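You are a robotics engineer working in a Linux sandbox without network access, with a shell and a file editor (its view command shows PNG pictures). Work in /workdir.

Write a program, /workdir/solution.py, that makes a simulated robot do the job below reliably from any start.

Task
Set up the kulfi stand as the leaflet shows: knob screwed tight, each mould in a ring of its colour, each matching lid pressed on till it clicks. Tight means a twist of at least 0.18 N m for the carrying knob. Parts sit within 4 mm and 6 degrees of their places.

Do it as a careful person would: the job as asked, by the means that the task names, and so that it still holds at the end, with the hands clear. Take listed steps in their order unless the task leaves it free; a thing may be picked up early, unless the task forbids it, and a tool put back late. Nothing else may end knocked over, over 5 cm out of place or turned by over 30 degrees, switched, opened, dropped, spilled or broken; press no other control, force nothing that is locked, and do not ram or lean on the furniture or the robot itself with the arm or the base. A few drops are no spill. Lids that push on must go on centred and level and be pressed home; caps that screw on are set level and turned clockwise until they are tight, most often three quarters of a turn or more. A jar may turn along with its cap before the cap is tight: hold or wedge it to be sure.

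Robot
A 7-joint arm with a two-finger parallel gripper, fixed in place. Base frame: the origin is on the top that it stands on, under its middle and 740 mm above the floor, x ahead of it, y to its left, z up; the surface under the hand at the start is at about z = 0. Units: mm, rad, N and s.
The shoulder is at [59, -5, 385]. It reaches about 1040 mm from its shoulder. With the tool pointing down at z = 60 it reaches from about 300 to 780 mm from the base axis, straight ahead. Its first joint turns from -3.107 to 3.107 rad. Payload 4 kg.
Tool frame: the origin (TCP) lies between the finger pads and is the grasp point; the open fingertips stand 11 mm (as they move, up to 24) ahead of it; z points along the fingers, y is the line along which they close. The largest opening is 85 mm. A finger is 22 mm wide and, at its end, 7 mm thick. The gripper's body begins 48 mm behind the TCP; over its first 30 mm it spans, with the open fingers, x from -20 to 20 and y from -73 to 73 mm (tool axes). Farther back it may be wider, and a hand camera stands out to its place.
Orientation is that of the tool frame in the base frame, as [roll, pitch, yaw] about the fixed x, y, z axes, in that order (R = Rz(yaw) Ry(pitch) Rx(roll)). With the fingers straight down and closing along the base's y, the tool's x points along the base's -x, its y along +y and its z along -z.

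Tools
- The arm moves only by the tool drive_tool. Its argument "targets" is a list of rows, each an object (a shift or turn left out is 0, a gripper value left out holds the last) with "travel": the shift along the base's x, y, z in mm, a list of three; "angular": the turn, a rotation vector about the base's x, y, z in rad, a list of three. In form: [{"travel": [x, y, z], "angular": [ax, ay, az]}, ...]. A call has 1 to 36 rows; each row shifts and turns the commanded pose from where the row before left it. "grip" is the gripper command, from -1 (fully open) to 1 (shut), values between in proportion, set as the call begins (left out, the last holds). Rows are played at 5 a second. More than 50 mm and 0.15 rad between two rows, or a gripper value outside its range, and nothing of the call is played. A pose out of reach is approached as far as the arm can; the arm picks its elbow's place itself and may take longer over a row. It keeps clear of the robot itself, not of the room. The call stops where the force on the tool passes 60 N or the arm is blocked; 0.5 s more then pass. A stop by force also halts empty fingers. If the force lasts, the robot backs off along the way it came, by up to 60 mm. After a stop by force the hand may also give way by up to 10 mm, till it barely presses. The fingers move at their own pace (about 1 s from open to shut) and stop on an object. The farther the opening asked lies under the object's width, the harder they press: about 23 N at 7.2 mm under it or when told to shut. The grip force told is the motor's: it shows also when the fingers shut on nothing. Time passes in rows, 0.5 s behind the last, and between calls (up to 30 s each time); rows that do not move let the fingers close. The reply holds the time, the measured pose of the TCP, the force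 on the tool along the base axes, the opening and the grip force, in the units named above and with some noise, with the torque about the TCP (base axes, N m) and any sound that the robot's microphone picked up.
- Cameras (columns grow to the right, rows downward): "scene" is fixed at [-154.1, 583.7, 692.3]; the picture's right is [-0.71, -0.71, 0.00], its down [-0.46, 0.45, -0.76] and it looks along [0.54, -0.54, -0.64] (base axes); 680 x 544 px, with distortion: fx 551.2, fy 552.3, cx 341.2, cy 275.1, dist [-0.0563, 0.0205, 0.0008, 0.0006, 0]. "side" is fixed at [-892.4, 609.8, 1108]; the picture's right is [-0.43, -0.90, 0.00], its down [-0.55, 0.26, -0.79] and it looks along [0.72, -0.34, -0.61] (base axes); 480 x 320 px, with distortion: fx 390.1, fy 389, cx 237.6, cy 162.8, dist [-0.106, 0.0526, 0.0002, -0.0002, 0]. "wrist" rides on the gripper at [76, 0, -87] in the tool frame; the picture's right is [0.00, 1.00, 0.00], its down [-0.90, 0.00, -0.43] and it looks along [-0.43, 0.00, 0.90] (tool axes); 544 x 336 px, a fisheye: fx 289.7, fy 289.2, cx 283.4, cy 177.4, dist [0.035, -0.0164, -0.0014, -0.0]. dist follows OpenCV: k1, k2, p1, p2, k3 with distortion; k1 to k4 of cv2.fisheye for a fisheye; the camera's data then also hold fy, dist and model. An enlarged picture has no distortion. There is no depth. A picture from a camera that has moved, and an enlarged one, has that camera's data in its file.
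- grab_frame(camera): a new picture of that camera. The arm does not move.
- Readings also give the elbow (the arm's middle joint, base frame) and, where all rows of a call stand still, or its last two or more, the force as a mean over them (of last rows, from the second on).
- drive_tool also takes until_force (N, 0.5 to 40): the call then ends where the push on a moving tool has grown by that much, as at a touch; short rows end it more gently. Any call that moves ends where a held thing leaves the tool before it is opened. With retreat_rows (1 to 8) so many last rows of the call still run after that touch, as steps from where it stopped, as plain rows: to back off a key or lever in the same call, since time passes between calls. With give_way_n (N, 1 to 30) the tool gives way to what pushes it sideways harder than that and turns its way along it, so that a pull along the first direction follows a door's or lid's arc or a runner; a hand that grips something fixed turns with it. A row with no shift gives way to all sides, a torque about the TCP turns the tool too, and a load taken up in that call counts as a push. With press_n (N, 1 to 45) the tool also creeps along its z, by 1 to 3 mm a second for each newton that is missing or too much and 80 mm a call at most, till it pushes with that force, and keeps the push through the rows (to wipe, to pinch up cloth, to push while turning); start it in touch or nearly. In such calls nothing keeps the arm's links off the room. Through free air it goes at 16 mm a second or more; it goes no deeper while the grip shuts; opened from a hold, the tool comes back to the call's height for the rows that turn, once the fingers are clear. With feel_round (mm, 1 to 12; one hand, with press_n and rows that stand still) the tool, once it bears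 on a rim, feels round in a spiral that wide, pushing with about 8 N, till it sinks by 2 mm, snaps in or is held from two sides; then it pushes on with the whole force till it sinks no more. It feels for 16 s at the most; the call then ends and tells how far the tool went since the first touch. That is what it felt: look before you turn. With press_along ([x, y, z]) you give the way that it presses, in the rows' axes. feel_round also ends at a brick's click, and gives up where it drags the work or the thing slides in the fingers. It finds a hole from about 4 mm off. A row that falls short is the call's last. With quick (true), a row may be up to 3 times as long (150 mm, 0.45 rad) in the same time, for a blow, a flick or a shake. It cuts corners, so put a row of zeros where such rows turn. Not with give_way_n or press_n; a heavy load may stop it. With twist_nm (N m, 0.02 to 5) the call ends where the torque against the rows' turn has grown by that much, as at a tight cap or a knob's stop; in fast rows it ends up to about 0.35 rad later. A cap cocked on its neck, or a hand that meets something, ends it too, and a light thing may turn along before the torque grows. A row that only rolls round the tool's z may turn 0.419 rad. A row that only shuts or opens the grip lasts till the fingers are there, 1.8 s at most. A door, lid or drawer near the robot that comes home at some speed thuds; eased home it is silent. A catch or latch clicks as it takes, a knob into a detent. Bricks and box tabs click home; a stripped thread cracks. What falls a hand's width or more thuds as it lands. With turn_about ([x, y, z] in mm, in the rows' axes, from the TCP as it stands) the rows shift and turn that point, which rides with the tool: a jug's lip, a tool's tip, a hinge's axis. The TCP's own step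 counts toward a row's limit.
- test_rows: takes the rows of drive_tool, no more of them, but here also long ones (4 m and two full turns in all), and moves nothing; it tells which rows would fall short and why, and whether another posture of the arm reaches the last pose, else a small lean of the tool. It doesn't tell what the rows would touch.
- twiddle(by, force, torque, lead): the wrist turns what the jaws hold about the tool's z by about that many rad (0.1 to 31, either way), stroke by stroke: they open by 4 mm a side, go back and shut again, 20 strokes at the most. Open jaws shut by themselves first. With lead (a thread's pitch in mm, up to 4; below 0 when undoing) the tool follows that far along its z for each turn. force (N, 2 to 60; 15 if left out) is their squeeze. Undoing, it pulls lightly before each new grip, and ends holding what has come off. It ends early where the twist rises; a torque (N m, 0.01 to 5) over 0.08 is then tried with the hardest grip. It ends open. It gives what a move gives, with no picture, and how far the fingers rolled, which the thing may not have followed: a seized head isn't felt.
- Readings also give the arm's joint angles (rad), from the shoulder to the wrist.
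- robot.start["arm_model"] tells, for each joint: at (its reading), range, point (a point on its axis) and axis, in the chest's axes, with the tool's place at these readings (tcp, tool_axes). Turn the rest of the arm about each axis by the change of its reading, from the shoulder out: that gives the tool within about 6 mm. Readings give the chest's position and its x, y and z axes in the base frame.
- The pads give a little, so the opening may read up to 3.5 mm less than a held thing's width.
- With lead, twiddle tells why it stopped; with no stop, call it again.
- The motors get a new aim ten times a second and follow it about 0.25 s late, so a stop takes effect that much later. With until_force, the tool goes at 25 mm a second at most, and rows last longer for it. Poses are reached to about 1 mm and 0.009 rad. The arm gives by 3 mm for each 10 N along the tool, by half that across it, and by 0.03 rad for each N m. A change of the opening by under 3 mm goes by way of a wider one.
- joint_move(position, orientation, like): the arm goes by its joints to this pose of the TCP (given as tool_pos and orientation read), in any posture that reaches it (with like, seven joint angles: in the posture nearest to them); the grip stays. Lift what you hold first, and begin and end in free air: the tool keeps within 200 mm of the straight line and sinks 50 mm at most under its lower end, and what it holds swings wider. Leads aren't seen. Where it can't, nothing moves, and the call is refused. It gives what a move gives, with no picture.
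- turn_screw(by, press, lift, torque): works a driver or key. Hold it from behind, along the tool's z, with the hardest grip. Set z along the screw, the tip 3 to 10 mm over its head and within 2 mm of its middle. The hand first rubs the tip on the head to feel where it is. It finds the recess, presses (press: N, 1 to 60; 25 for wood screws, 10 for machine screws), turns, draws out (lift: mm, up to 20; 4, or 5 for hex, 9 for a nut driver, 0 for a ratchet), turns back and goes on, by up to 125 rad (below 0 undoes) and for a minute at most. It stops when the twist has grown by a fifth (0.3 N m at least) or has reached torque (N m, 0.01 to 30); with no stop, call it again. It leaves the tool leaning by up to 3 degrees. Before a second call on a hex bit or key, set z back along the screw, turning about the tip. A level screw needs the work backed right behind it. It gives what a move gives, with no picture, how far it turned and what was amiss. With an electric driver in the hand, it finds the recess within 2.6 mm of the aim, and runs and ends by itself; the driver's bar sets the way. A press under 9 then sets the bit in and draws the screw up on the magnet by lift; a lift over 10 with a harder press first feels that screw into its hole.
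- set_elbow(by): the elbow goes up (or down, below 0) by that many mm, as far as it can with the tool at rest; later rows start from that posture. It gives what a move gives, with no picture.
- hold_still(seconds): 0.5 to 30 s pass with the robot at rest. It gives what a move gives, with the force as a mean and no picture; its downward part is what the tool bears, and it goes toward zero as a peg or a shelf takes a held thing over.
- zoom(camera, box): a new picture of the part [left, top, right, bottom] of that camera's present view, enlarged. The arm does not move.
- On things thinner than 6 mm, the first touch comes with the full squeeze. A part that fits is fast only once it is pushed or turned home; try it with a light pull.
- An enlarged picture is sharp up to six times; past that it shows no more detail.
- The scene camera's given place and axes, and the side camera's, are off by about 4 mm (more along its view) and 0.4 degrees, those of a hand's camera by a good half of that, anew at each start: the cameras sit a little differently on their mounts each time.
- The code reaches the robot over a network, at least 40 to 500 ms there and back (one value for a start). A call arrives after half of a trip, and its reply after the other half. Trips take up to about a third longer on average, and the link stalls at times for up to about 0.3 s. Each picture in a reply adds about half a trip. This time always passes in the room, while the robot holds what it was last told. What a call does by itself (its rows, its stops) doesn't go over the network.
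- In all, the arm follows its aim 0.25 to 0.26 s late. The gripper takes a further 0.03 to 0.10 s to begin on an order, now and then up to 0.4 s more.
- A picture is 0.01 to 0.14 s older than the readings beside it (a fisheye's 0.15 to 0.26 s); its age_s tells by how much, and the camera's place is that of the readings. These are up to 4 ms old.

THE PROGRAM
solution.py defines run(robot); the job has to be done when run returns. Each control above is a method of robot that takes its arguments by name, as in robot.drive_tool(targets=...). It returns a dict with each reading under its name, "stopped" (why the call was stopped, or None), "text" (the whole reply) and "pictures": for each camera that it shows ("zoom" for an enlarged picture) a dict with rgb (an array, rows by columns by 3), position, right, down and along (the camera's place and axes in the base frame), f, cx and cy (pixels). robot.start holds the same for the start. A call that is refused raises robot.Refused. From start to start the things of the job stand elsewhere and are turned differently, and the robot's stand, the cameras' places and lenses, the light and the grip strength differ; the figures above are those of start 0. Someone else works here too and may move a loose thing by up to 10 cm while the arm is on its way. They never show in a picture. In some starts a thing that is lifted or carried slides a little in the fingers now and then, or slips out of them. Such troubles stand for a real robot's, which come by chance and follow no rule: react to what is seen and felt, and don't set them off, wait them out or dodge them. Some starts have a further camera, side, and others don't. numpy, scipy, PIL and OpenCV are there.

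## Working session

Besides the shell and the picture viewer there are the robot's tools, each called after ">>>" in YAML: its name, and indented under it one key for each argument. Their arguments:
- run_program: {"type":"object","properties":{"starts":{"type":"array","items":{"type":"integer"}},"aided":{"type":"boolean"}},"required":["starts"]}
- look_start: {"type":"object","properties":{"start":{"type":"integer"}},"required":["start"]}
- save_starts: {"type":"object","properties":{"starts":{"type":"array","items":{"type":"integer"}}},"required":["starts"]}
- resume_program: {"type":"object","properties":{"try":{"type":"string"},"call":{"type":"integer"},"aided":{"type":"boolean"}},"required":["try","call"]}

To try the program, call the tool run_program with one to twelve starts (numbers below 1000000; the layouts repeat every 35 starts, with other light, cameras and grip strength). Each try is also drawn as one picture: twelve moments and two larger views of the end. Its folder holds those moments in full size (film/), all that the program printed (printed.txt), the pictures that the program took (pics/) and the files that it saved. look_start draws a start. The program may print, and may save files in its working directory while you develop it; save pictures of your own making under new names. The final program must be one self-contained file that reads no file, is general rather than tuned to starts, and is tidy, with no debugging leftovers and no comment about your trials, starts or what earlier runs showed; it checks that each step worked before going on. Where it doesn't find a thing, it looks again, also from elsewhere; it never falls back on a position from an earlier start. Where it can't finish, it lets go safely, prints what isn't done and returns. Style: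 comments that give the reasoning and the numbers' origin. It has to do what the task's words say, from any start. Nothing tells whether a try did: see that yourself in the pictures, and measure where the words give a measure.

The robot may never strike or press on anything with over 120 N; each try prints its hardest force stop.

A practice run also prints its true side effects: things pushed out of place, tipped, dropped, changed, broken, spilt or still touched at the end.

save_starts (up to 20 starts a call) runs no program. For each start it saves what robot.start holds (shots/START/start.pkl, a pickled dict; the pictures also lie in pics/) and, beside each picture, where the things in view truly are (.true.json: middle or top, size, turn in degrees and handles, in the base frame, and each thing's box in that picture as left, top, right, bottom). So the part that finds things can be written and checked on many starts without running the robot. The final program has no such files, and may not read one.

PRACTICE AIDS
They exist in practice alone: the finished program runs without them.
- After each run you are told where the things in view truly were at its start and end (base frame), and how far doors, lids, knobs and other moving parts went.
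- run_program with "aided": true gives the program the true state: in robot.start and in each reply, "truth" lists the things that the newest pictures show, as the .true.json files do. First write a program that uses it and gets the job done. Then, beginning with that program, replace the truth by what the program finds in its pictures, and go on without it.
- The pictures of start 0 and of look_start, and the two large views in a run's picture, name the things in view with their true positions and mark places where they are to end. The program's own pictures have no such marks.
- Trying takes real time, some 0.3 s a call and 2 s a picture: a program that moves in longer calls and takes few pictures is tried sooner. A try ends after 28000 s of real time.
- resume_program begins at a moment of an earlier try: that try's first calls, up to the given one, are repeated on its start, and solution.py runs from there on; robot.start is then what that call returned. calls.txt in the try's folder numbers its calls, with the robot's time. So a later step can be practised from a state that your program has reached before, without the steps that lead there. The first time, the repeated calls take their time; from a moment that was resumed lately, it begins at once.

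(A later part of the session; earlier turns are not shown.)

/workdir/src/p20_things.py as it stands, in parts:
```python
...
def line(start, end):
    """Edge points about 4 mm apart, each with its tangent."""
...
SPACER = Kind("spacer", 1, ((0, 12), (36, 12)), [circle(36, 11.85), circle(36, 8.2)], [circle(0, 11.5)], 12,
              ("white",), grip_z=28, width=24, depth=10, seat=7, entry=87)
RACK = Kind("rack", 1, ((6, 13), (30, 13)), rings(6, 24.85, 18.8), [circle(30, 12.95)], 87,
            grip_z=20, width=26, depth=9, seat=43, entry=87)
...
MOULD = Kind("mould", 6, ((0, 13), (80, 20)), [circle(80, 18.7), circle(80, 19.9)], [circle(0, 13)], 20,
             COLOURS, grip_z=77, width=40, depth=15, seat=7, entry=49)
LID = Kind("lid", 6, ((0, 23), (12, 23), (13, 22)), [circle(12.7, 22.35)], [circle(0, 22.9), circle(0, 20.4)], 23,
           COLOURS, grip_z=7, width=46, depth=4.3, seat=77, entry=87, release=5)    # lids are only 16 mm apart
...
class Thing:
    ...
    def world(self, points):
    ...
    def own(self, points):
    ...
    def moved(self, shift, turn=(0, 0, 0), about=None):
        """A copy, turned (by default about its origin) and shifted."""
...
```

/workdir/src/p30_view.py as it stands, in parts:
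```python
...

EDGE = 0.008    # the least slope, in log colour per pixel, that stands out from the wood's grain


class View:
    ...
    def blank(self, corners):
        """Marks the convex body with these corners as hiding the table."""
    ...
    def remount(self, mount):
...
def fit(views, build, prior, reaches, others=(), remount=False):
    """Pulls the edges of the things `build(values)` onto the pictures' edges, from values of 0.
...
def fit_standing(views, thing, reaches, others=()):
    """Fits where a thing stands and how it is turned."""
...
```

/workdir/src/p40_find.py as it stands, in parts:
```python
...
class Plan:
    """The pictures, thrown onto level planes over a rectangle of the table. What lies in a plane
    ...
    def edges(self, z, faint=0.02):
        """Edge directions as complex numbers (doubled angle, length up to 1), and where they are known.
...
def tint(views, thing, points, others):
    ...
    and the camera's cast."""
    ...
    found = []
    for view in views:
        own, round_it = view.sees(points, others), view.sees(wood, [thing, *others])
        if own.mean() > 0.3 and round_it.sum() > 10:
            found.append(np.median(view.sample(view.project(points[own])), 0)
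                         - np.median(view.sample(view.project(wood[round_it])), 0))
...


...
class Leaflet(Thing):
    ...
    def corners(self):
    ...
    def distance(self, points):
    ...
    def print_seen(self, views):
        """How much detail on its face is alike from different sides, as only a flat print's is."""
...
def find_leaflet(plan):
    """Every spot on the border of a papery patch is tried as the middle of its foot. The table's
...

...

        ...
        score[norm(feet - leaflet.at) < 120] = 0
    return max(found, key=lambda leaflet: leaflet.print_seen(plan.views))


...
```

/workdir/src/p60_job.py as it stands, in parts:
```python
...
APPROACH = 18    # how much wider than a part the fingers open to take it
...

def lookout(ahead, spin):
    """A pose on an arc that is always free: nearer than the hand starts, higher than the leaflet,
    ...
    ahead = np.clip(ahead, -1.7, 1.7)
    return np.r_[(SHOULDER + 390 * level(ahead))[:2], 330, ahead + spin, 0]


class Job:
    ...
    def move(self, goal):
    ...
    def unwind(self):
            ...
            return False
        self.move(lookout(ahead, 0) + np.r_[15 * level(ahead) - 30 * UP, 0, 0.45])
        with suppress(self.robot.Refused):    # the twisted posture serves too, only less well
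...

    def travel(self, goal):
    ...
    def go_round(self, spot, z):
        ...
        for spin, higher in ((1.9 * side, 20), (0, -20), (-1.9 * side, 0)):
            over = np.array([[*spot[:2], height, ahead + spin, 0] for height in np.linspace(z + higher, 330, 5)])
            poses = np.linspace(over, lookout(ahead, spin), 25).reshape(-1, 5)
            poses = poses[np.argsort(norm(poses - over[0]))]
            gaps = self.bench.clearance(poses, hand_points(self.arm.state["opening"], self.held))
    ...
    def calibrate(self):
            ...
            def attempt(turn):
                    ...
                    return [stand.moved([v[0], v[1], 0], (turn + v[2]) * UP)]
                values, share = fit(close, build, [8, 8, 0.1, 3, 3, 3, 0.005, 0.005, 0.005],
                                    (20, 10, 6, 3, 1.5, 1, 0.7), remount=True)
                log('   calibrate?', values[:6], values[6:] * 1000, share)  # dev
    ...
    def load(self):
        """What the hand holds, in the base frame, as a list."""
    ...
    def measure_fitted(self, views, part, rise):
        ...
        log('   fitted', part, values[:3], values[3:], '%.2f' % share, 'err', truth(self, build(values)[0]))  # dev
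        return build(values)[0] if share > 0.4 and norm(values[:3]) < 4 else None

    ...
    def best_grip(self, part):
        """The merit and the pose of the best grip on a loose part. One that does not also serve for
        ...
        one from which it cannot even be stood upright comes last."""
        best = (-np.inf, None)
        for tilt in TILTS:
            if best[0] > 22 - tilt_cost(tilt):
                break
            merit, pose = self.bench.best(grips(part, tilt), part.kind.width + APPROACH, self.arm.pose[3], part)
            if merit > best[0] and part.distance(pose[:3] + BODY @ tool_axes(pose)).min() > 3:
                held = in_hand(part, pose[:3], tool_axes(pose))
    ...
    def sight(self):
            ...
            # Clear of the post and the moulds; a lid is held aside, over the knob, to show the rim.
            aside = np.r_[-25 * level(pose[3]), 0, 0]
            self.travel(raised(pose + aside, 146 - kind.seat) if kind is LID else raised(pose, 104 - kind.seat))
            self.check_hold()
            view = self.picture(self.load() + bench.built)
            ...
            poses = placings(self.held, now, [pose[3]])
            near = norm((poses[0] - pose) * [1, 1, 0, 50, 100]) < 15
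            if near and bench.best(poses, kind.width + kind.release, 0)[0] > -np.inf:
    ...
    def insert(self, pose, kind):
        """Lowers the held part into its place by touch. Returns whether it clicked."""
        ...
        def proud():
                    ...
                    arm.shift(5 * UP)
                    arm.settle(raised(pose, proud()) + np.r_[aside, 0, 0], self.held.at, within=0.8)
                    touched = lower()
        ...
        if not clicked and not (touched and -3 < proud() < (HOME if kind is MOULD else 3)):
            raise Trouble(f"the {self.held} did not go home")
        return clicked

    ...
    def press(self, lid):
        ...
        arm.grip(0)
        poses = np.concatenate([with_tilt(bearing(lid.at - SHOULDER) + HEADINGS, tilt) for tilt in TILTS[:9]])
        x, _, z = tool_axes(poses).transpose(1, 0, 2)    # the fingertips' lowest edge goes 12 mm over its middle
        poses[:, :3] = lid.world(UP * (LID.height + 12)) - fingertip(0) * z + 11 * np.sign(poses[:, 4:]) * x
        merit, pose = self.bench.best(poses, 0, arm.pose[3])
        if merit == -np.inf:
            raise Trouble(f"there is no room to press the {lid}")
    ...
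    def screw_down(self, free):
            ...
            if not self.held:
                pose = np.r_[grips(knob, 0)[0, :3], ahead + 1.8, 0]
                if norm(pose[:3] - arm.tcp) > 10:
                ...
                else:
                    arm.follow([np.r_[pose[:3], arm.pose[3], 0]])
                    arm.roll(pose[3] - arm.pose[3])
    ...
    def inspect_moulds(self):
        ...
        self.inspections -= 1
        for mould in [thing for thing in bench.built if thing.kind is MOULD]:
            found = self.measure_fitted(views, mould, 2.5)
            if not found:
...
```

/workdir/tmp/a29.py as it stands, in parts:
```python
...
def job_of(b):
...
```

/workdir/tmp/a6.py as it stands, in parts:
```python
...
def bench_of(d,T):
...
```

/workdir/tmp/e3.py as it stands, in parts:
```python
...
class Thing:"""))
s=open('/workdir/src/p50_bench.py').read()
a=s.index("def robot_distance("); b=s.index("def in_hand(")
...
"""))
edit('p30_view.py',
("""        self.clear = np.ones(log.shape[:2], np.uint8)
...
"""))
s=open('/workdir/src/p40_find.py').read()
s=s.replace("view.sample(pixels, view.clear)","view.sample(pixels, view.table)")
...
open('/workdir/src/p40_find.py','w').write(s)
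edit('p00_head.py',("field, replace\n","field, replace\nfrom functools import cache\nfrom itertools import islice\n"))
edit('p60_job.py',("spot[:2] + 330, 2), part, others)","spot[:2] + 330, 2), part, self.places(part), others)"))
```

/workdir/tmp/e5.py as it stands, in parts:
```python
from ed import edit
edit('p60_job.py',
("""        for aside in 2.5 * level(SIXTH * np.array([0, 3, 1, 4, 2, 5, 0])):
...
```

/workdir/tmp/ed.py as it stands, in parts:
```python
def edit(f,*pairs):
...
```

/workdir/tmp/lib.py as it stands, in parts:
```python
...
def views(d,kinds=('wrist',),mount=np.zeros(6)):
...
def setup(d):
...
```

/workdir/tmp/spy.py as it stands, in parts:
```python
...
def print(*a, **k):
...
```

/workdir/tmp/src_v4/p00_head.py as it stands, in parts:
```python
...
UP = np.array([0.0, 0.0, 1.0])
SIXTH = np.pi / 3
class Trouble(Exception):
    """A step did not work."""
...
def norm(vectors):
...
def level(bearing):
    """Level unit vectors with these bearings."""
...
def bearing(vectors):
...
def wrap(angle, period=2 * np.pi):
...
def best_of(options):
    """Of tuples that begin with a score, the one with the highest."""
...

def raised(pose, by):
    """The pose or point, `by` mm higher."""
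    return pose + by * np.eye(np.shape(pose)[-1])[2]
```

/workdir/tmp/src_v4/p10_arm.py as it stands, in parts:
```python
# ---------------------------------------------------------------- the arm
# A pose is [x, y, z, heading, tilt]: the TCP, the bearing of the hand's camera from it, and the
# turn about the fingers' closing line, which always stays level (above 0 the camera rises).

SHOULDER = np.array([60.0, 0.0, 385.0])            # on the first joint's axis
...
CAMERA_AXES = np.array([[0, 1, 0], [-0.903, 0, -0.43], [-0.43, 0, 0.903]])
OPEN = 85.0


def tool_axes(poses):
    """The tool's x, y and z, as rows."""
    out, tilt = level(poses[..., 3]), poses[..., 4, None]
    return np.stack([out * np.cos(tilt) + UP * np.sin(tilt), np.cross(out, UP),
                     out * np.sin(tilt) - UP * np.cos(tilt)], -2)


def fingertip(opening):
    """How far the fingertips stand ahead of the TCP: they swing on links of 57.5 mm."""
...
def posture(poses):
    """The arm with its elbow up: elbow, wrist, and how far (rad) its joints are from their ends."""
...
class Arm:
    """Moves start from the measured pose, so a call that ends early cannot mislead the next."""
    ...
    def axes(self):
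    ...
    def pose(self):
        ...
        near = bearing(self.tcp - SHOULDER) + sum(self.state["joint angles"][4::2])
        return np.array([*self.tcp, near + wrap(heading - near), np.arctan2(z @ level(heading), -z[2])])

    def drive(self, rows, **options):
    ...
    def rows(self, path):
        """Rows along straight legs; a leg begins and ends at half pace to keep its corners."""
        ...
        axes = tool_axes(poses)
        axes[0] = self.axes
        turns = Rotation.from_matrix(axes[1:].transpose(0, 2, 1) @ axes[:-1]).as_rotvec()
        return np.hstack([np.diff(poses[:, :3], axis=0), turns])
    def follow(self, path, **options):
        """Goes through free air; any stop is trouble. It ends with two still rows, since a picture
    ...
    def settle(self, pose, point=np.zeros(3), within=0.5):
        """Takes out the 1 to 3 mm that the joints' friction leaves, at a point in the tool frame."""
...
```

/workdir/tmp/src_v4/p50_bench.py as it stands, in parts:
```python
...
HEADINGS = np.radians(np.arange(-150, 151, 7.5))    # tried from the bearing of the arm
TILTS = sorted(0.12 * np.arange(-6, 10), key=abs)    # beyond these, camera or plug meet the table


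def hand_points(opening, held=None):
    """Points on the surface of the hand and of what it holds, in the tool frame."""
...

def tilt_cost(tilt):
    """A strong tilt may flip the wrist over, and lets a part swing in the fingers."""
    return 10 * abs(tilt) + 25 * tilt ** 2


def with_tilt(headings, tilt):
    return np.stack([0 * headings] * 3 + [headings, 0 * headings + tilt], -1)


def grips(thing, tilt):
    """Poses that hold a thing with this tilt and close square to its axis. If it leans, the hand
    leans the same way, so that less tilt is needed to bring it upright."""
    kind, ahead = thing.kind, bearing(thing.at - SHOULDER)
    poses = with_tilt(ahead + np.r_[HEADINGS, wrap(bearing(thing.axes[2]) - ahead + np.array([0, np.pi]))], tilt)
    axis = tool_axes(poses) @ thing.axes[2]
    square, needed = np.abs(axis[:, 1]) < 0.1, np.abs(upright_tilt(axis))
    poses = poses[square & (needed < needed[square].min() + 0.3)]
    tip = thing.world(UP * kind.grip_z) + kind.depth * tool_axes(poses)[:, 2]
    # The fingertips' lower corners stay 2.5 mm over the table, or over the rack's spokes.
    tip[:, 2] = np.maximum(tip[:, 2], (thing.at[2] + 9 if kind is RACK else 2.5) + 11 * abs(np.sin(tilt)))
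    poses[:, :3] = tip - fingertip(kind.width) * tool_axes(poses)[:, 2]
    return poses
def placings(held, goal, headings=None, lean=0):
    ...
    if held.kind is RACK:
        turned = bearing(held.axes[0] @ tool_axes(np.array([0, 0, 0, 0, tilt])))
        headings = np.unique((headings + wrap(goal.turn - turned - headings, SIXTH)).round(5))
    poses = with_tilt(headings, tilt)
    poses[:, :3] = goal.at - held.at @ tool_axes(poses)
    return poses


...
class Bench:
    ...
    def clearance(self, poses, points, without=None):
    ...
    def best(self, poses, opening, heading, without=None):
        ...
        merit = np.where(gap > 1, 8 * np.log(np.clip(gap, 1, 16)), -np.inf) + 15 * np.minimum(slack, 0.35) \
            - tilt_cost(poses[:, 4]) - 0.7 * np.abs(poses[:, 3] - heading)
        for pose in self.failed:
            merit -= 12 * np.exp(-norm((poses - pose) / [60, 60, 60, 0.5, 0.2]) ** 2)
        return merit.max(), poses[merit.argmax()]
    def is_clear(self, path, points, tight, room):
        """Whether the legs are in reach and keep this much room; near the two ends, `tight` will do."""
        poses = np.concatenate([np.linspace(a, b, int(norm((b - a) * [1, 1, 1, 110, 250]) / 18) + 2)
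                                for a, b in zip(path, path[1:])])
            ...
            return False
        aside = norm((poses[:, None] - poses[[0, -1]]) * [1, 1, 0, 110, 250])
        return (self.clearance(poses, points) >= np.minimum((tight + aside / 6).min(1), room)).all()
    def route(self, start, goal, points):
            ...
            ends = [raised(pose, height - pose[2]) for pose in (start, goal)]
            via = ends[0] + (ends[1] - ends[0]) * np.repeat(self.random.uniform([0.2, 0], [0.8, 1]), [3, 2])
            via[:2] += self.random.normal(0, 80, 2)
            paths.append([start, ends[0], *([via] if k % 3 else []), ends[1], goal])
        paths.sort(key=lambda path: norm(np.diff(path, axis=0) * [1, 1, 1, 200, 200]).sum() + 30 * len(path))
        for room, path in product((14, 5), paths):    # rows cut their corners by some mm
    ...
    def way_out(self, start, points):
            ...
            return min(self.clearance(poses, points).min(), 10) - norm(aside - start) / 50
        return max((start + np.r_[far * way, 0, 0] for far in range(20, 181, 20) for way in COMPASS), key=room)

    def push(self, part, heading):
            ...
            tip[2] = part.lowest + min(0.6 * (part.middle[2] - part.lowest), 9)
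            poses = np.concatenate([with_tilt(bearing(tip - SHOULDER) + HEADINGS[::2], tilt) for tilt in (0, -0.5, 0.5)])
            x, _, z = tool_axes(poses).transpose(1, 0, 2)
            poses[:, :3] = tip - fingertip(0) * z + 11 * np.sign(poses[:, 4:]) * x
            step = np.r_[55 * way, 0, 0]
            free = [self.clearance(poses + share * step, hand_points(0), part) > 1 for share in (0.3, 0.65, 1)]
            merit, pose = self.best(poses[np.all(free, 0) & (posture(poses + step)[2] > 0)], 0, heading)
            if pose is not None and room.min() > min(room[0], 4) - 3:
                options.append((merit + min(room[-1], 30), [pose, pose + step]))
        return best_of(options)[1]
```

View /workdir/tmp/v.png

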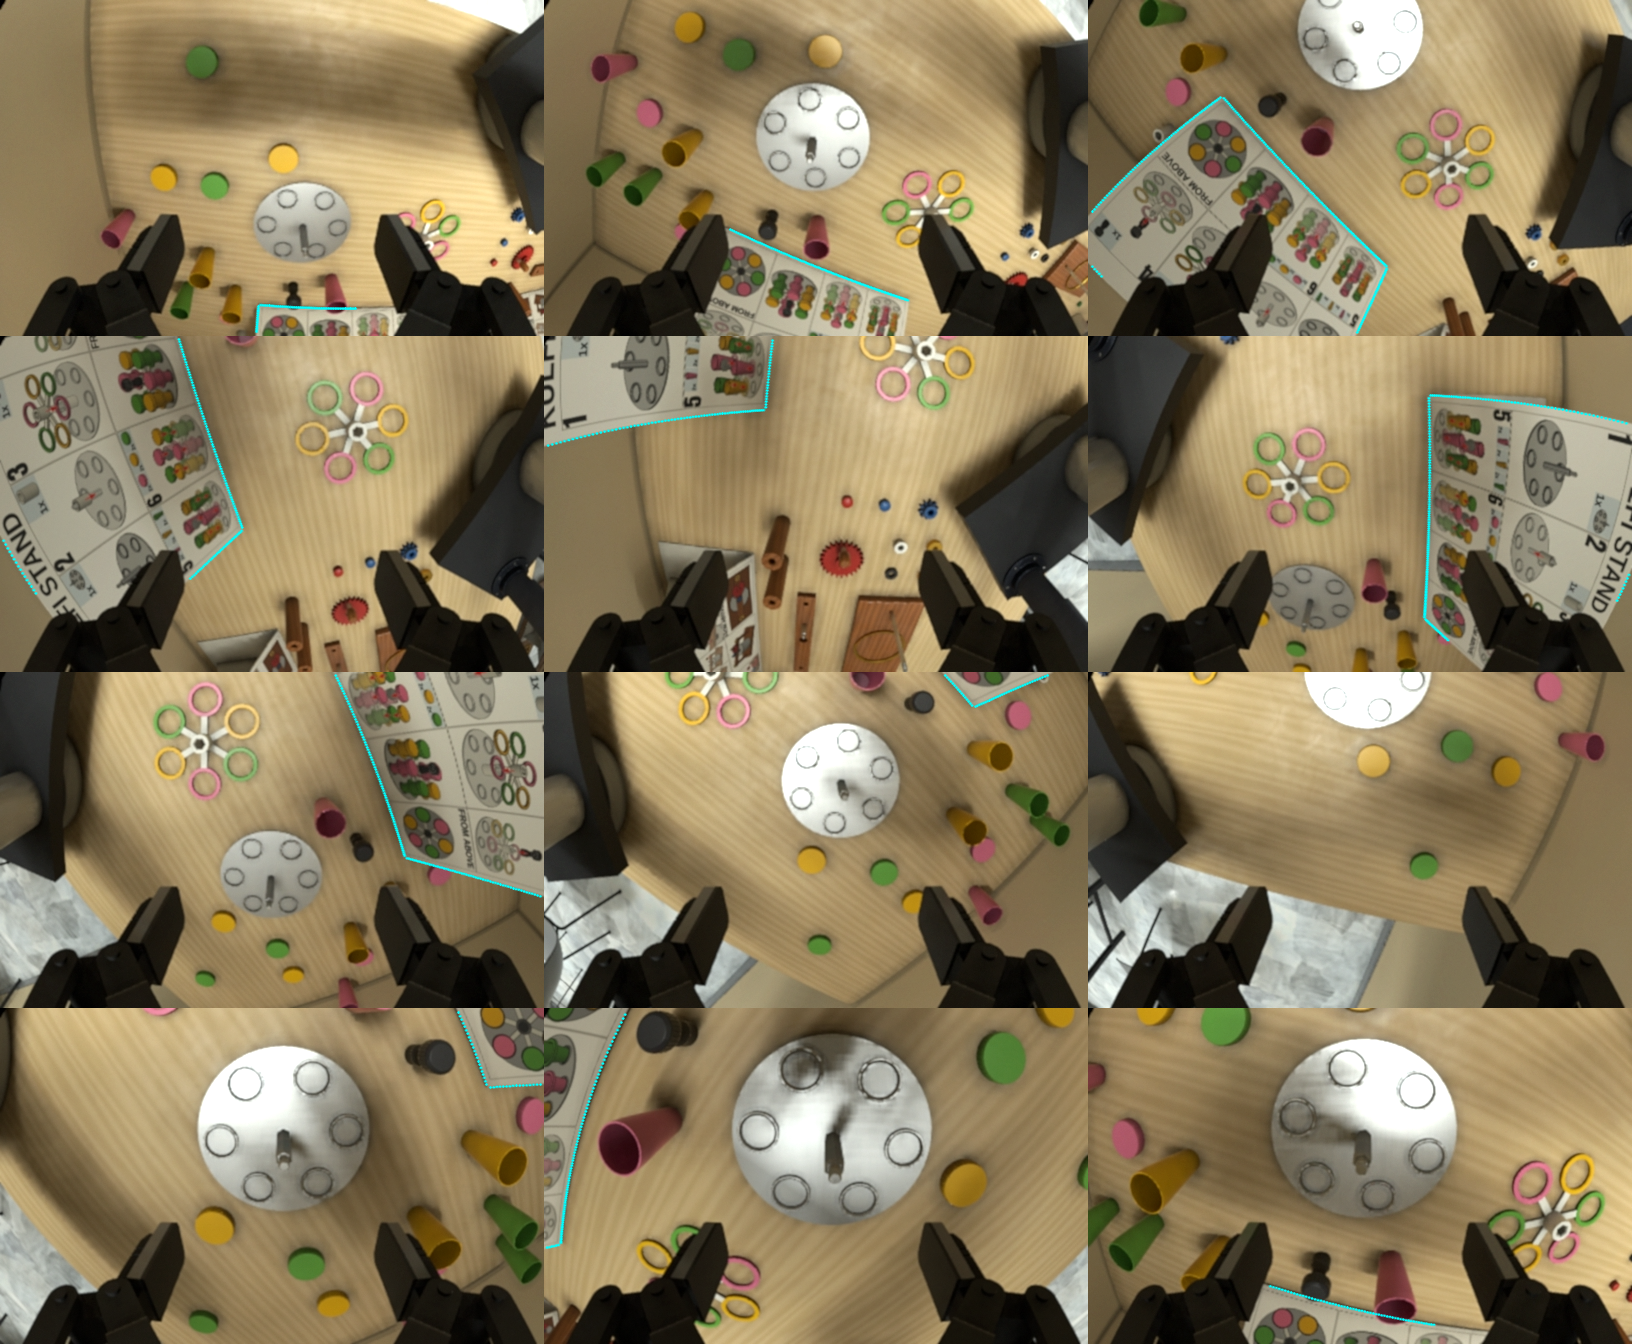

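```bash
cd /workdir/tmp && python3 - <<'E'
from ed import edit
edit('p40_find.py',
('''    return max(found, key=lambda leaflet: leaflet.print_seen(plan.views))
''','''    leaflet = max(found, key=lambda leaflet: leaflet.print_seen(plan.views))

    def attempt(start):
        def build(v):
            return [leaflet.moved(start + [v[0], v[1], 0], v[2] * UP)]
        values, share = fit(plan.views, build, [8, 8, 0.03, *MOUNT_ERROR], (6, 4, 2.5), remount=True)
        return share, build(values)[0]

    # The frames of its print run close to its edges, so the last fit starts from several spots.
    return best_of(map(attempt, [0 * UP, *(7 * level(SIXTH * np.arange(6)))]))[1]
'''))
edit('p30_view.py',("stands out from the wood's grain\n","stands out from the wood's grain\nMOUNT_ERROR = (3, 3, 3, 0.005, 0.005, 0.005)    # how far the hand's camera may sit off its given place\n"))
edit('p60_job.py',("[8, 8, 0.1, 3, 3, 3, 0.005, 0.005, 0.005],\n                                    (20, 10, 6, 3, 1.5, 1, 0.7), remount=True)","[8, 8, 0.1, *MOUNT_ERROR], (20, 10, 6, 3, 1.5, 1, 0.7), remount=True)"),
('''        for view in views:
            view.blank(leaflet.corners())
''','''        for view in views:
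            view.remount(self.mount)
            view.blank(leaflet.corners())
'''),
("return build(values)[0] if share > 0.4 and norm(values[:3]) < 4 else None","# A bare mould's rim can pass for 0.55 of a lid's edges.\n        return build(values)[0] if share > (0.62 if part.kind is LID else 0.4) and norm(values[:3] / [4, 4, 6]) < 1 else None"))
E
cat > a31.py <<'E'
import sys,os; sys.path.insert(0,'/workdir/tmp')
from a29 import *
for d in sys.argv[1:]:
  V,T=setup(d); b=bench_of(d,T); mount=np.load(f'mountc_{d}.npy'); W,_=views(d,('wrist',),np.zeros(6)); W=W[:12]
  t0=time.time(); L=find_leaflet(Plan(W[:9],(-400,-1000),(1200,1000),4)); t0=time.time()-t0
  for v in W: v.remount(mount)
  s,L1=best_of(fit_standing(W,L.moved(x),(6,4,2.5))[::-1] for x in [0*UP,*(7*level(SIXTH*np.arange(6)))])
  print(d,'max corner err %.1f'%norm(L1.corners()-L.corners()).max(),L1.own(L.at)[:2],'%.2f deg, share %.2f, %.0fs'%(np.degrees(L.turn-L1.turn),s,t0))
  if d.endswith('19'):
    b.leaflet=L; sp=[t for t in b.loose if t.kind is SPACER][0]; sp.colour='white'; print(L.own(sp.at)); m,p=job_of(b).best_grip(sp); print(m,p)
    if p is not None: print([b.clearance(raised(p,z)[None],hand_points(42),sp) for z in (0,25,70,100)], posture(p)[2])
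E
A=$(cut -d' ' -f1-10 l.txt); B=$(cut -d' ' -f11-20 l.txt); (python3 a31.py $A > o1.txt 2>&1 &) ; timeout 560 python3 a31.py $B > o2.txt 2>&1; sleep 8; cat o1.txt o2.txt | cut -c1-170
```

```text
029_start15 max corner err 3.7 [-0.93 -3.12] 0.31 deg, share 0.88, 2s
029_start17 max corner err 0.9 [-0.24 -0.77] 0.08 deg, share 0.88, 2s
029_start18 max corner err 2.0 [-1.44  1.16] 0.03 deg, share 0.76, 2s
029_start19 max corner err 1.1 [-0.51 -0.23] 0.14 deg, share 0.88, 2s
[ 124.4  -246.83    0.  ]
-inf None
029_start20 max corner err 5.2 [0.75 2.89] 0.47 deg, share 0.85, 2s
029_start21 max corner err 0.7 [ 0.17 -0.48] -0.03 deg, share 0.91, 2s
029_start4 max corner err 2.5 [-0.06  1.64] 0.20 deg, share 0.93, 2s
029_start9 max corner err 1.1 [-0.54  0.09] 0.12 deg, share 0.84, 2s
030_start12 max corner err 0.1 [ 0.02 -0.05] -0.02 deg, share 0.93, 2s
030_start2 max corner err 1.2 [-0.12  1.08] 0.03 deg, share 0.92, 2s
030_start23 max corner err 1.0 [-0.48  0.83] -0.01 deg, share 0.97, 1s
030_start24 max corner err 1.4 [-0.27 -0.2 ] 0.25 deg, share 0.83, 2s
030_start25 max corner err 2.3 [-0.08  1.25] 0.24 deg, share 0.91, 2s
030_start26 max corner err 1.1 [-0.24  0.92] -0.08 deg, share 0.94, 2s
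030_start28 max corner err 1.7 [-0.6  0.9] 0.13 deg, share 0.94, 1s
030_start29 max corner err 1.0 [-0.53  0.59] 0.04 deg, share 0.87, 2s
030_start3 max corner err 2.3 [-0.71  1.26] 0.17 deg, share 0.94, 2s
030_start30 max corner err 2.8 [0.04 0.95] 0.42 deg, share 0.78, 2s
030_start31 max corner err 2.7 [-0.23  0.77] 0.39 deg, share 0.91, 2s
030_start33 max corner err 0.4 [-0.14  0.24] 0.03 deg, share 0.98, 1s
```

```bash
cd /workdir/tmp && cat > a32.py <<'E'
import sys,os; sys.path.insert(0,'/workdir/tmp')
from a29 import *
d='029_start19'; V,T=setup(d); b=bench_of(d,T); b.leaflet=b.leaflet.moved(np.array([-4.47,2.15,0])@b.leaflet.axes)
sp=[t for t in b.loose if t.kind is SPACER][0]; print(np.degrees(b.leaflet.turn),b.leaflet.own(sp.at),[(np.degrees(bearing(n)).round(),f) for n,f,_ in b.walls])
for op in (42,34):
  P=hand_points(op); out=[]
  for t in TILTS:
    poses=grips(sp,t); sl=np.minimum(posture(poses)[2],posture(raised(poses,100))[2])
    G=np.array([b.clearance(raised(poses,z),P,sp) for z in (0,25,70)])
    for p,s,g in zip(poses,sl,G.T):
        if s>-.15: out.append((g.min(),s,p,g))
  for g,s,p,gs in sorted(out,key=lambda o:-o[0])[:7]:
    z=(0,25,70)[gs.argmin()]; W=raised(p,z)[:3]+P@tool_axes(p); dl=b.leaflet.distance(W)-5
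    print(op,'gap',gs,'slack %.2f'%s,'head %.0f tilt %.2f'%(np.degrees(p[3]),p[4]),'leaflet %.1f at'%dl.min(),P[dl.argmin()].round(),b.leaflet.own(W[dl.argmin()]).round())
E
python3 a32.py
```

```text
43.61835974712042 [ 123.64 -246.21    0.  ] [(np.float64(-44.0), 747), (np.float64(45.0), 751), (np.float64(135.0), 511)]
42 gap [ 3.49  0.48 -2.54] slack -0.11 head 83 tilt 0.84 leaflet -2.5 at [ 20. -53. -20.] [  81. -212.  135.]
42 gap [ 1.68 -0.83 -3.33] slack 0.12 head 75 tilt 1.08 leaflet -3.3 at [ 20. -53. -20.] [  79. -212.  132.]
42 gap [-1.   -3.21 -5.42] slack -0.01 head -97 tilt -0.72 leaflet -5.4 at [-20.  53. -20.] [  85. -210.  137.]
42 gap [-1.   -3.21 -5.42] slack -0.01 head 83 tilt 0.72 leaflet -5.4 at [ 20. -53. -20.] [  85. -210.  137.]
42 gap [-1.49 -3.5  -5.51] slack 0.20 head 75 tilt 0.96 leaflet -5.5 at [ 20. -53. -20.] [  82. -209.  134.]
42 gap [-5.38 -7.   -7.53] slack 0.46 head 68 tilt 0.96 leaflet -7.5 at [ 20. -53. -20.] [  87. -204.  134.]
42 gap [-4.97 -4.97 -7.81] slack 0.26 head 75 tilt 0.84 leaflet -7.8 at [ 20. -53. -20.] [  86. -207.  135.]
34 gap [5.04 2.58 0.11] slack -0.11 head 83 tilt 0.84 leaflet 0.1 at [ 20. -49. -19.] [  84. -215.  135.]
34 gap [ 3.4   1.51 -0.37] slack 0.12 head 75 tilt 1.08 leaflet -0.4 at [ 20. -49. -19.] [  81. -215.  131.]
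34 gap [ 0.24 -1.14 -2.51] slack 0.20 head 75 tilt 0.96 leaflet -2.5 at [ 20. -49. -19.] [  85. -212.  133.]
34 gap [ 0.56 -1.07 -2.71] slack -0.01 head -97 tilt -0.72 leaflet -2.7 at [-20.  49. -19.] [  88. -212.  136.]
34 gap [ 0.56 -1.07 -2.71] slack -0.01 head 83 tilt 0.72 leaflet -2.7 at [ 20. -49. -19.] [  88. -212.  136.]
34 gap [-3.23 -3.23 -4.77] slack 0.26 head 75 tilt 0.84 leaflet -4.8 at [ 20. -49. -19.] [  89. -210.  135.]
34 gap [-3.45 -4.16 -5.42] slack 0.04 head -97 tilt -0.60 leaflet -5.4 at [-20.  49. -19.] [  91. -209.  136.]
```

```bash
cd /workdir/tmp && cat > a33.py <<'E'
import sys,os; sys.path.insert(0,'/workdir/tmp')
from a29 import *
import lib
d='029_start19'; V,T=setup(d); b=bench_of(d,T); b.leaflet=b.leaflet.moved(np.array([-4.47,2.15,0])@b.leaflet.axes)
sp=[t for t in b.loose if t.kind is SPACER][0]
old=lib.tool_axes
for r in (0,-.15,.15,-.3,.3,-.45,.45):
  def ta(poses): 
    A=old(poses); o=level(poses[...,3])[...,None,:]
    return A*np.cos(r)+np.cross(o,A)*np.sin(r)+o*(A*o).sum(-1,keepdims=True)*(1-np.cos(r))
  lib.tool_axes=ta
  for op in (42,34):
    P=hand_points(op); out=[]
    for t in TILTS:
      poses=with_tilt(np.radians(np.arange(-150,160,3.75 if r==0 else 7.5)),t); A=ta(poses); poses[:,:3]=sp.world(UP*28)+(10-fingertip(24))*A[:,2]
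      sl=np.minimum(posture(poses)[2],posture(raised(poses,100))[2]); poses=poses[sl>0]; sl=sl[sl>0]
      if len(poses):
        G=np.array([b.clearance(raised(poses,z),P,sp) for z in (0,25,70,100)]); out+=list(zip(G.min(0),sl,poses))
    print(r,op,*['gap %.1f slack %.2f head %.0f tilt %.2f |'%(g,s,np.degrees(p[3]),p[4]) for g,s,p in sorted(out,key=lambda o:-o[0])[:3]])
E
python3 a33.py
```

```text
0 42 gap -2.8 slack 0.03 head 79 tilt 0.96 | gap -3.4 slack 0.13 head 75 tilt 1.08 | gap -5.3 slack 0.11 head 79 tilt 0.84 |
0 34 gap -0.0 slack 0.03 head 79 tilt 0.96 | gap -0.5 slack 0.13 head 75 tilt 1.08 | gap -2.5 slack 0.11 head 79 tilt 0.84 |
-0.15 42 gap -3.6 slack 0.14 head 82 tilt 0.96 | gap -5.2 slack 0.09 head 90 tilt 0.72 | gap -6.5 slack 0.26 head 82 tilt 0.84 |
-0.15 34 gap -0.9 slack 0.14 head 82 tilt 0.96 | gap -3.8 slack 0.26 head 82 tilt 0.84 | gap -4.2 slack 0.32 head 75 tilt 1.08 |
0.15 42 gap -2.6 slack 0.02 head -75 tilt -0.36 | gap -3.7 slack 0.09 head -90 tilt -0.72 | gap -3.9 slack 0.25 head 68 tilt 1.08 |
0.15 34 gap -0.7 slack 0.25 head 68 tilt 1.08 | gap -1.3 slack 0.09 head -90 tilt -0.72 | gap -1.9 slack 0.02 head -75 tilt -0.36 |
-0.3 42 gap 0.7 slack 0.03 head 90 tilt 0.96 | gap -2.8 slack 0.24 head 90 tilt 0.84 | gap -3.1 slack 0.18 head 82 tilt 1.08 |
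-0.3 34 gap 2.9 slack 0.03 head 90 tilt 0.96 | gap -1.1 slack 0.15 head -120 tilt -0.72 | gap -2.0 slack 0.18 head 82 tilt 1.08 |
0.3 42 gap 5.9 slack 0.04 head -68 tilt -0.48 | gap 3.7 slack 0.06 head -75 tilt -0.60 | gap 0.5 slack 0.14 head -82 tilt -0.72 |
0.3 34 gap 5.9 slack 0.04 head -68 tilt -0.48 | gap 5.1 slack 0.06 head -75 tilt -0.60 | gap 2.3 slack 0.14 head -82 tilt -0.72 |
-0.45 42 gap 1.6 slack 0.18 head 98 tilt 0.84 | gap -0.7 slack 0.25 head 90 tilt 0.96 | gap -2.3 slack 0.13 head 105 tilt 0.72 |
-0.45 34 gap 1.6 slack 0.18 head 98 tilt 0.84 | gap 1.4 slack 0.25 head 90 tilt 0.96 | gap -2.1 slack 0.33 head 82 tilt 1.08 |
0.45 42 gap 8.4 slack 0.13 head -60 tilt -0.48 | gap 6.4 slack 0.10 head -68 tilt -0.60 | gap 3.8 slack 0.19 head -53 tilt -0.36 |
0.45 34 gap 8.4 slack 0.13 head -60 tilt -0.48 | gap 7.4 slack 0.10 head -68 tilt -0.60 | gap 3.9 slack 0.35 head -75 tilt -0.60 |
```

```bash
cd /workdir/tmp && python3 - <<'E'
from ed import edit
edit('p00_head.py',
('''    return pose + by * np.eye(np.shape(pose)[-1])[2]
''','''    return shifted(pose, by * UP)
'''),
('''def raised(pose, by):''','''def shifted(pose, by):
    """The pose or point, moved by this vector."""
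    return pose + np.pad(by, (0, np.shape(pose)[-1] - 3))


def raised(pose, by):'''))
edit('p10_arm.py',
('''# A pose is [x, y, z, heading, tilt]: the TCP, the bearing of the hand's camera from it, and the
# turn about the fingers' closing line, which always stays level (above 0 the camera rises).
''','''# A pose is [x, y, z, heading, tilt, bank]: the TCP, the bearing of the hand's camera from it, the
# turn about the fingers' closing line (above 0 the camera rises), and the slope of that line.
'''),
('''OPEN = 85.0
''','''OPEN = 85.0
SWEEP = np.array([1, 1, 1, 110, 250, 250])         # how far a change of pose moves the hand's far ends


def poses_at(points, heading, tilt=0.0, bank=0.0):
    return np.stack(np.broadcast_arrays(*np.moveaxis(points, -1, 0), heading, tilt, bank), -1).astype(float)
'''),
('''    out, tilt = level(poses[..., 3]), poses[..., 4, None]
    return np.stack([out * np.cos(tilt) + UP * np.sin(tilt), np.cross(out, UP),
                     out * np.sin(tilt) - UP * np.cos(tilt)], -2)
''','''    out, tilt, bank = level(poses[..., 3]), poses[..., 4, None], poses[..., 5, None]
    up = UP * np.cos(bank) + np.cross(out, UP) * np.sin(bank)
    return np.stack([out * np.cos(tilt) + up * np.sin(tilt), np.cross(out, up),
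                     out * np.sin(tilt) - up * np.cos(tilt)], -2)
'''),
('''        return np.array([*self.tcp, near + wrap(heading - near), np.arctan2(z @ level(heading), -z[2])])
''','''        tilt = np.arctan2(z @ level(heading), z @ np.cross(level(heading), y))
        return poses_at(self.tcp, near + wrap(heading - near), tilt, -np.arcsin(y[2]))
'''),
('''        axes[0] = self.axes
''',''))
edit('p50_bench.py',
('''TILTS = sorted(0.12 * np.arange(-6, 10), key=abs)    # beyond these, camera or plug meet the table
''','''TILTS = sorted(0.12 * np.arange(-6, 10), key=abs)    # beyond these, camera or plug meet the table
BANKS = (0, -0.3, 0.3, -0.45, 0.45)
'''),
('''def tilt_cost(tilt):
    """A strong tilt may flip the wrist over, and lets a part swing in the fingers."""
    return 10 * abs(tilt) + 25 * tilt ** 2


def with_tilt(headings, tilt):
    return np.stack([0 * headings] * 3 + [headings, 0 * headings + tilt], -1)


def grips(thing, tilt):
''','''def slant_cost(tilt, bank):
    """A strong tilt may flip the wrist over, and lets a part swing in the fingers. Banked fingers
    tip the part as they shut, so they are the last resort."""
    return 10 * abs(tilt) + 25 * tilt ** 2 + 30 * (abs(bank) + (bank != 0))


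def grips(thing, tilt=0.0, bank=0.0):
'''),
('''    poses = with_tilt(ahead + np.r_[HEADINGS, wrap(bearing(thing.axes[2]) - ahead + np.array([0, np.pi]))], tilt)
''','''    along = wrap(bearing(thing.axes[2]) - ahead + np.array([0, np.pi]))
    poses = poses_at(thing.at, ahead + np.r_[HEADINGS, along], tilt)
'''),
('''    tip = thing.world(UP * kind.grip_z) + kind.depth * tool_axes(poses)[:, 2]
''','''    poses[:, 5] = bank
    tip = thing.world(UP * kind.grip_z) + kind.depth * tool_axes(poses)[:, 2]
'''),
('''    tip[:, 2] = np.maximum(tip[:, 2], (thing.at[2] + 9 if kind is RACK else 2.5) + 11 * abs(np.sin(tilt)))
''','''    corner = 11 * abs(np.sin(tilt)) + (kind.width / 2 + 16) * abs(np.sin(bank))
    tip[:, 2] = np.maximum(tip[:, 2], (thing.at[2] + 9 if kind is RACK else 2.5) + corner)
'''),
("tool_axes(np.array([0, 0, 0, 0, tilt])))","tool_axes(poses_at(goal.at, 0, tilt)))"),
('''    poses = with_tilt(headings, tilt)
    poses[:, :3] = goal.at - held.at @ tool_axes(poses)
    return poses
''','''    poses = poses_at(goal.at, headings, tilt)
    poses[:, :3] -= held.at @ tool_axes(poses)
    return poses


def pokes(point, tilts):
    """Poses that put the lowest edge of the shut fingertips at a point."""
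    poses = poses_at(point, bearing(point - SHOULDER) + HEADINGS[::2, None], tilts).reshape(-1, 6)
    x, _, z = tool_axes(poses).transpose(1, 0, 2)
    poses[:, :3] += 11 * np.sign(poses[:, 4:5]) * x - fingertip(0) * z
    return poses
'''),
("- tilt_cost(poses[:, 4]) -","- slant_cost(poses[:, 4], poses[:, 5]) -"),
("[60, 60, 60, 0.5, 0.2]","[60, 60, 60, 0.5, 0.2, 0.2]"),
("norm((b - a) * [1, 1, 1, 110, 250])","norm((b - a) * SWEEP)"),
("aside = norm((poses[:, None] - poses[[0, -1]]) * [1, 1, 0, 110, 250])","aside = norm(np.delete((poses[:, None] - poses[[0, -1]]) * SWEEP, 2, -1))"),
("self.random.uniform([0.2, 0], [0.8, 1]), [3, 2])","self.random.uniform([0.2, 0], [0.8, 1]), 3)"),
("[1, 1, 1, 200, 200]).sum()","[1, 1, 1, 200, 200, 200]).sum()"),
("(start + np.r_[far * way, 0, 0] for far","(shifted(start, far * way) for far"),
('''            poses = np.concatenate([with_tilt(bearing(tip - SHOULDER) + HEADINGS[::2], tilt) for tilt in (0, -0.5, 0.5)])
            x, _, z = tool_axes(poses).transpose(1, 0, 2)
            poses[:, :3] = tip - fingertip(0) * z + 11 * np.sign(poses[:, 4:]) * x
            step = np.r_[55 * way, 0, 0]
            free = [self.clearance(poses + share * step, hand_points(0), part) > 1 for share in (0.3, 0.65, 1)]
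            merit, pose = self.best(poses[np.all(free, 0) & (posture(poses + step)[2] > 0)], 0, heading)
''','''            poses = pokes(tip, (0, -0.5, 0.5))
            free = [self.clearance(shifted(poses, far * way), hand_points(0), part) > 1 for far in (18, 36, 55)]
            merit, pose = self.best(poses[np.all(free, 0) & (posture(shifted(poses, 55 * way))[2] > 0)], 0, heading)
'''),
("[pose, pose + step]","[pose, shifted(pose, 55 * way)]"))
edit('p60_job.py',
('''def lookout(ahead, spin):''','''def lookout(ahead, spin, tilt=0.0):'''),
("return np.r_[(SHOULDER + 390 * level(ahead))[:2], 330, ahead + spin, 0]","return poses_at(SHOULDER * [1, 1, 0] + 390 * level(ahead) + 330 * UP, ahead + spin, tilt)"),
("self.move(lookout(ahead, 0) + np.r_[15 * level(ahead) - 30 * UP, 0, 0.45])","self.move(shifted(lookout(ahead, 0, 0.45), 15 * level(ahead) - 30 * UP))"),
('''            over = np.array([[*spot[:2], height, ahead + spin, 0] for height in np.linspace(z + higher, 330, 5)])
            poses = np.linspace(over, lookout(ahead, spin), 25).reshape(-1, 5)
''','''            over = poses_at(np.linspace([*spot[:2], z + higher], [*spot[:2], 330], 5), ahead + spin)
            poses = np.linspace(over, lookout(ahead, spin), 25).reshape(-1, 6)
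'''),
('''        best = (-np.inf, None)
        for tilt in TILTS:
            if best[0] > 22 - tilt_cost(tilt):
                break
            merit, pose = self.bench.best(grips(part, tilt), part.kind.width + APPROACH, self.arm.pose[3], part)
''','''        best, banks = (-np.inf, None), [0] if part.kind in (RACK, LID) else BANKS    # those two are too flat
        for slant in sorted(product(TILTS, banks), key=lambda slant: slant_cost(*slant)):
            if best[0] > 22 - slant_cost(*slant):
                break
            merit, pose = self.bench.best(grips(part, *slant), part.kind.width + APPROACH, self.arm.pose[3], part)
'''),
('''            aside = np.r_[-25 * level(pose[3]), 0, 0]
            self.travel(raised(pose + aside, 146 - kind.seat) if kind is LID else raised(pose, 104 - kind.seat))
''','''            over = 146 * UP - 25 * level(pose[3]) if kind is LID else 104 * UP
            self.travel(shifted(pose, over - kind.seat * UP))
'''),
("[1, 1, 0, 50, 100]","[1, 1, 0, 50, 100, 0]"),
("arm.settle(raised(pose, proud()) + np.r_[aside, 0, 0], self.held.at, within=0.8)","arm.settle(shifted(pose, proud() * UP + aside), self.held.at, within=0.8)"),
('''        poses = np.concatenate([with_tilt(bearing(lid.at - SHOULDER) + HEADINGS, tilt) for tilt in TILTS[:9]])
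        x, _, z = tool_axes(poses).transpose(1, 0, 2)    # the fingertips' lowest edge goes 12 mm over its middle
        poses[:, :3] = lid.world(UP * (LID.height + 12)) - fingertip(0) * z + 11 * np.sign(poses[:, 4:]) * x
        merit, pose = self.bench.best(poses, 0, arm.pose[3])
''','''        merit, pose = self.bench.best(pokes(lid.world(UP * (LID.height + 12)), TILTS[:9]), 0, arm.pose[3])
'''),
("pose = np.r_[grips(knob, 0)[0, :3], ahead + 1.8, 0]","pose = poses_at(grips(knob)[0, :3], ahead + 1.8)"),
("arm.follow([np.r_[pose[:3], arm.pose[3], 0]])","arm.follow([poses_at(pose[:3], arm.pose[3])])"),
# lids: inspect bare moulds again after trouble
('''            raise Trouble(f"the {self.held} did not go home")
''','''            self.inspections = max(self.inspections, kind is LID)    # it may have upset the mould
            raise Trouble(f"the {self.held} did not go home")
'''),
('''        for mould in [thing for thing in bench.built if thing.kind is MOULD]:
''','''        lids = [thing for thing in bench.built if thing.kind is LID]
        for mould in [t for t in bench.built if t.kind is MOULD and all(norm((t.at - lid.at)[:2]) > 20 for lid in lids)]:
'''),
)
E
sed -i 's/^class FakeArm: pose=.*/class FakeArm: pose=np.array([400,0,200,0,0.,0])/' a29.py; grep -n "with_tilt\|tilt_cost" ../src/*.py; python3 a31.py 029_start19; python3 - <<'E'
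import sys; sys.path.insert(0,'/workdir/tmp')
from lib import *
p=np.array([400,50,100,.7,.4,-.3]); A=tool_axes(p); print(np.linalg.det(A))
a=Arm.__new__(Arm); a.state={'tool_pos':p[:3],'orientation':Rotation.from_matrix(A.T).as_euler('xyz'),'joint angles':[0,0,0,0,0,0,.5]}; print(a.pose, a.rows([raised(p,50)]).round(3), raised(np.zeros((2,2,3)),3).shape, pokes(np.array([400,0,90.]),(0,.5)).shape)
E
```

```text
029_start19 max corner err 1.1 [-0.51 -0.23] 0.14 deg, share 0.88, 2s
[ 124.4  -246.83    0.  ]
-36.9233166102445 [790.05  91.22  40.36  -0.65  -0.24   0.45]
[array([3.42]), array([3.42]), array([10.3]), array([17.85])] 0.07481496237201868
1.0
[400.   50.  100.    0.7   0.4  -0.3] [[ 0.   0.  12.5  0.   0.   0. ]
 [ 0.   0.  25.   0.  -0.   0. ]
 [ 0.   0.  12.5  0.   0.   0. ]] (2, 2, 3) (42, 6)
```

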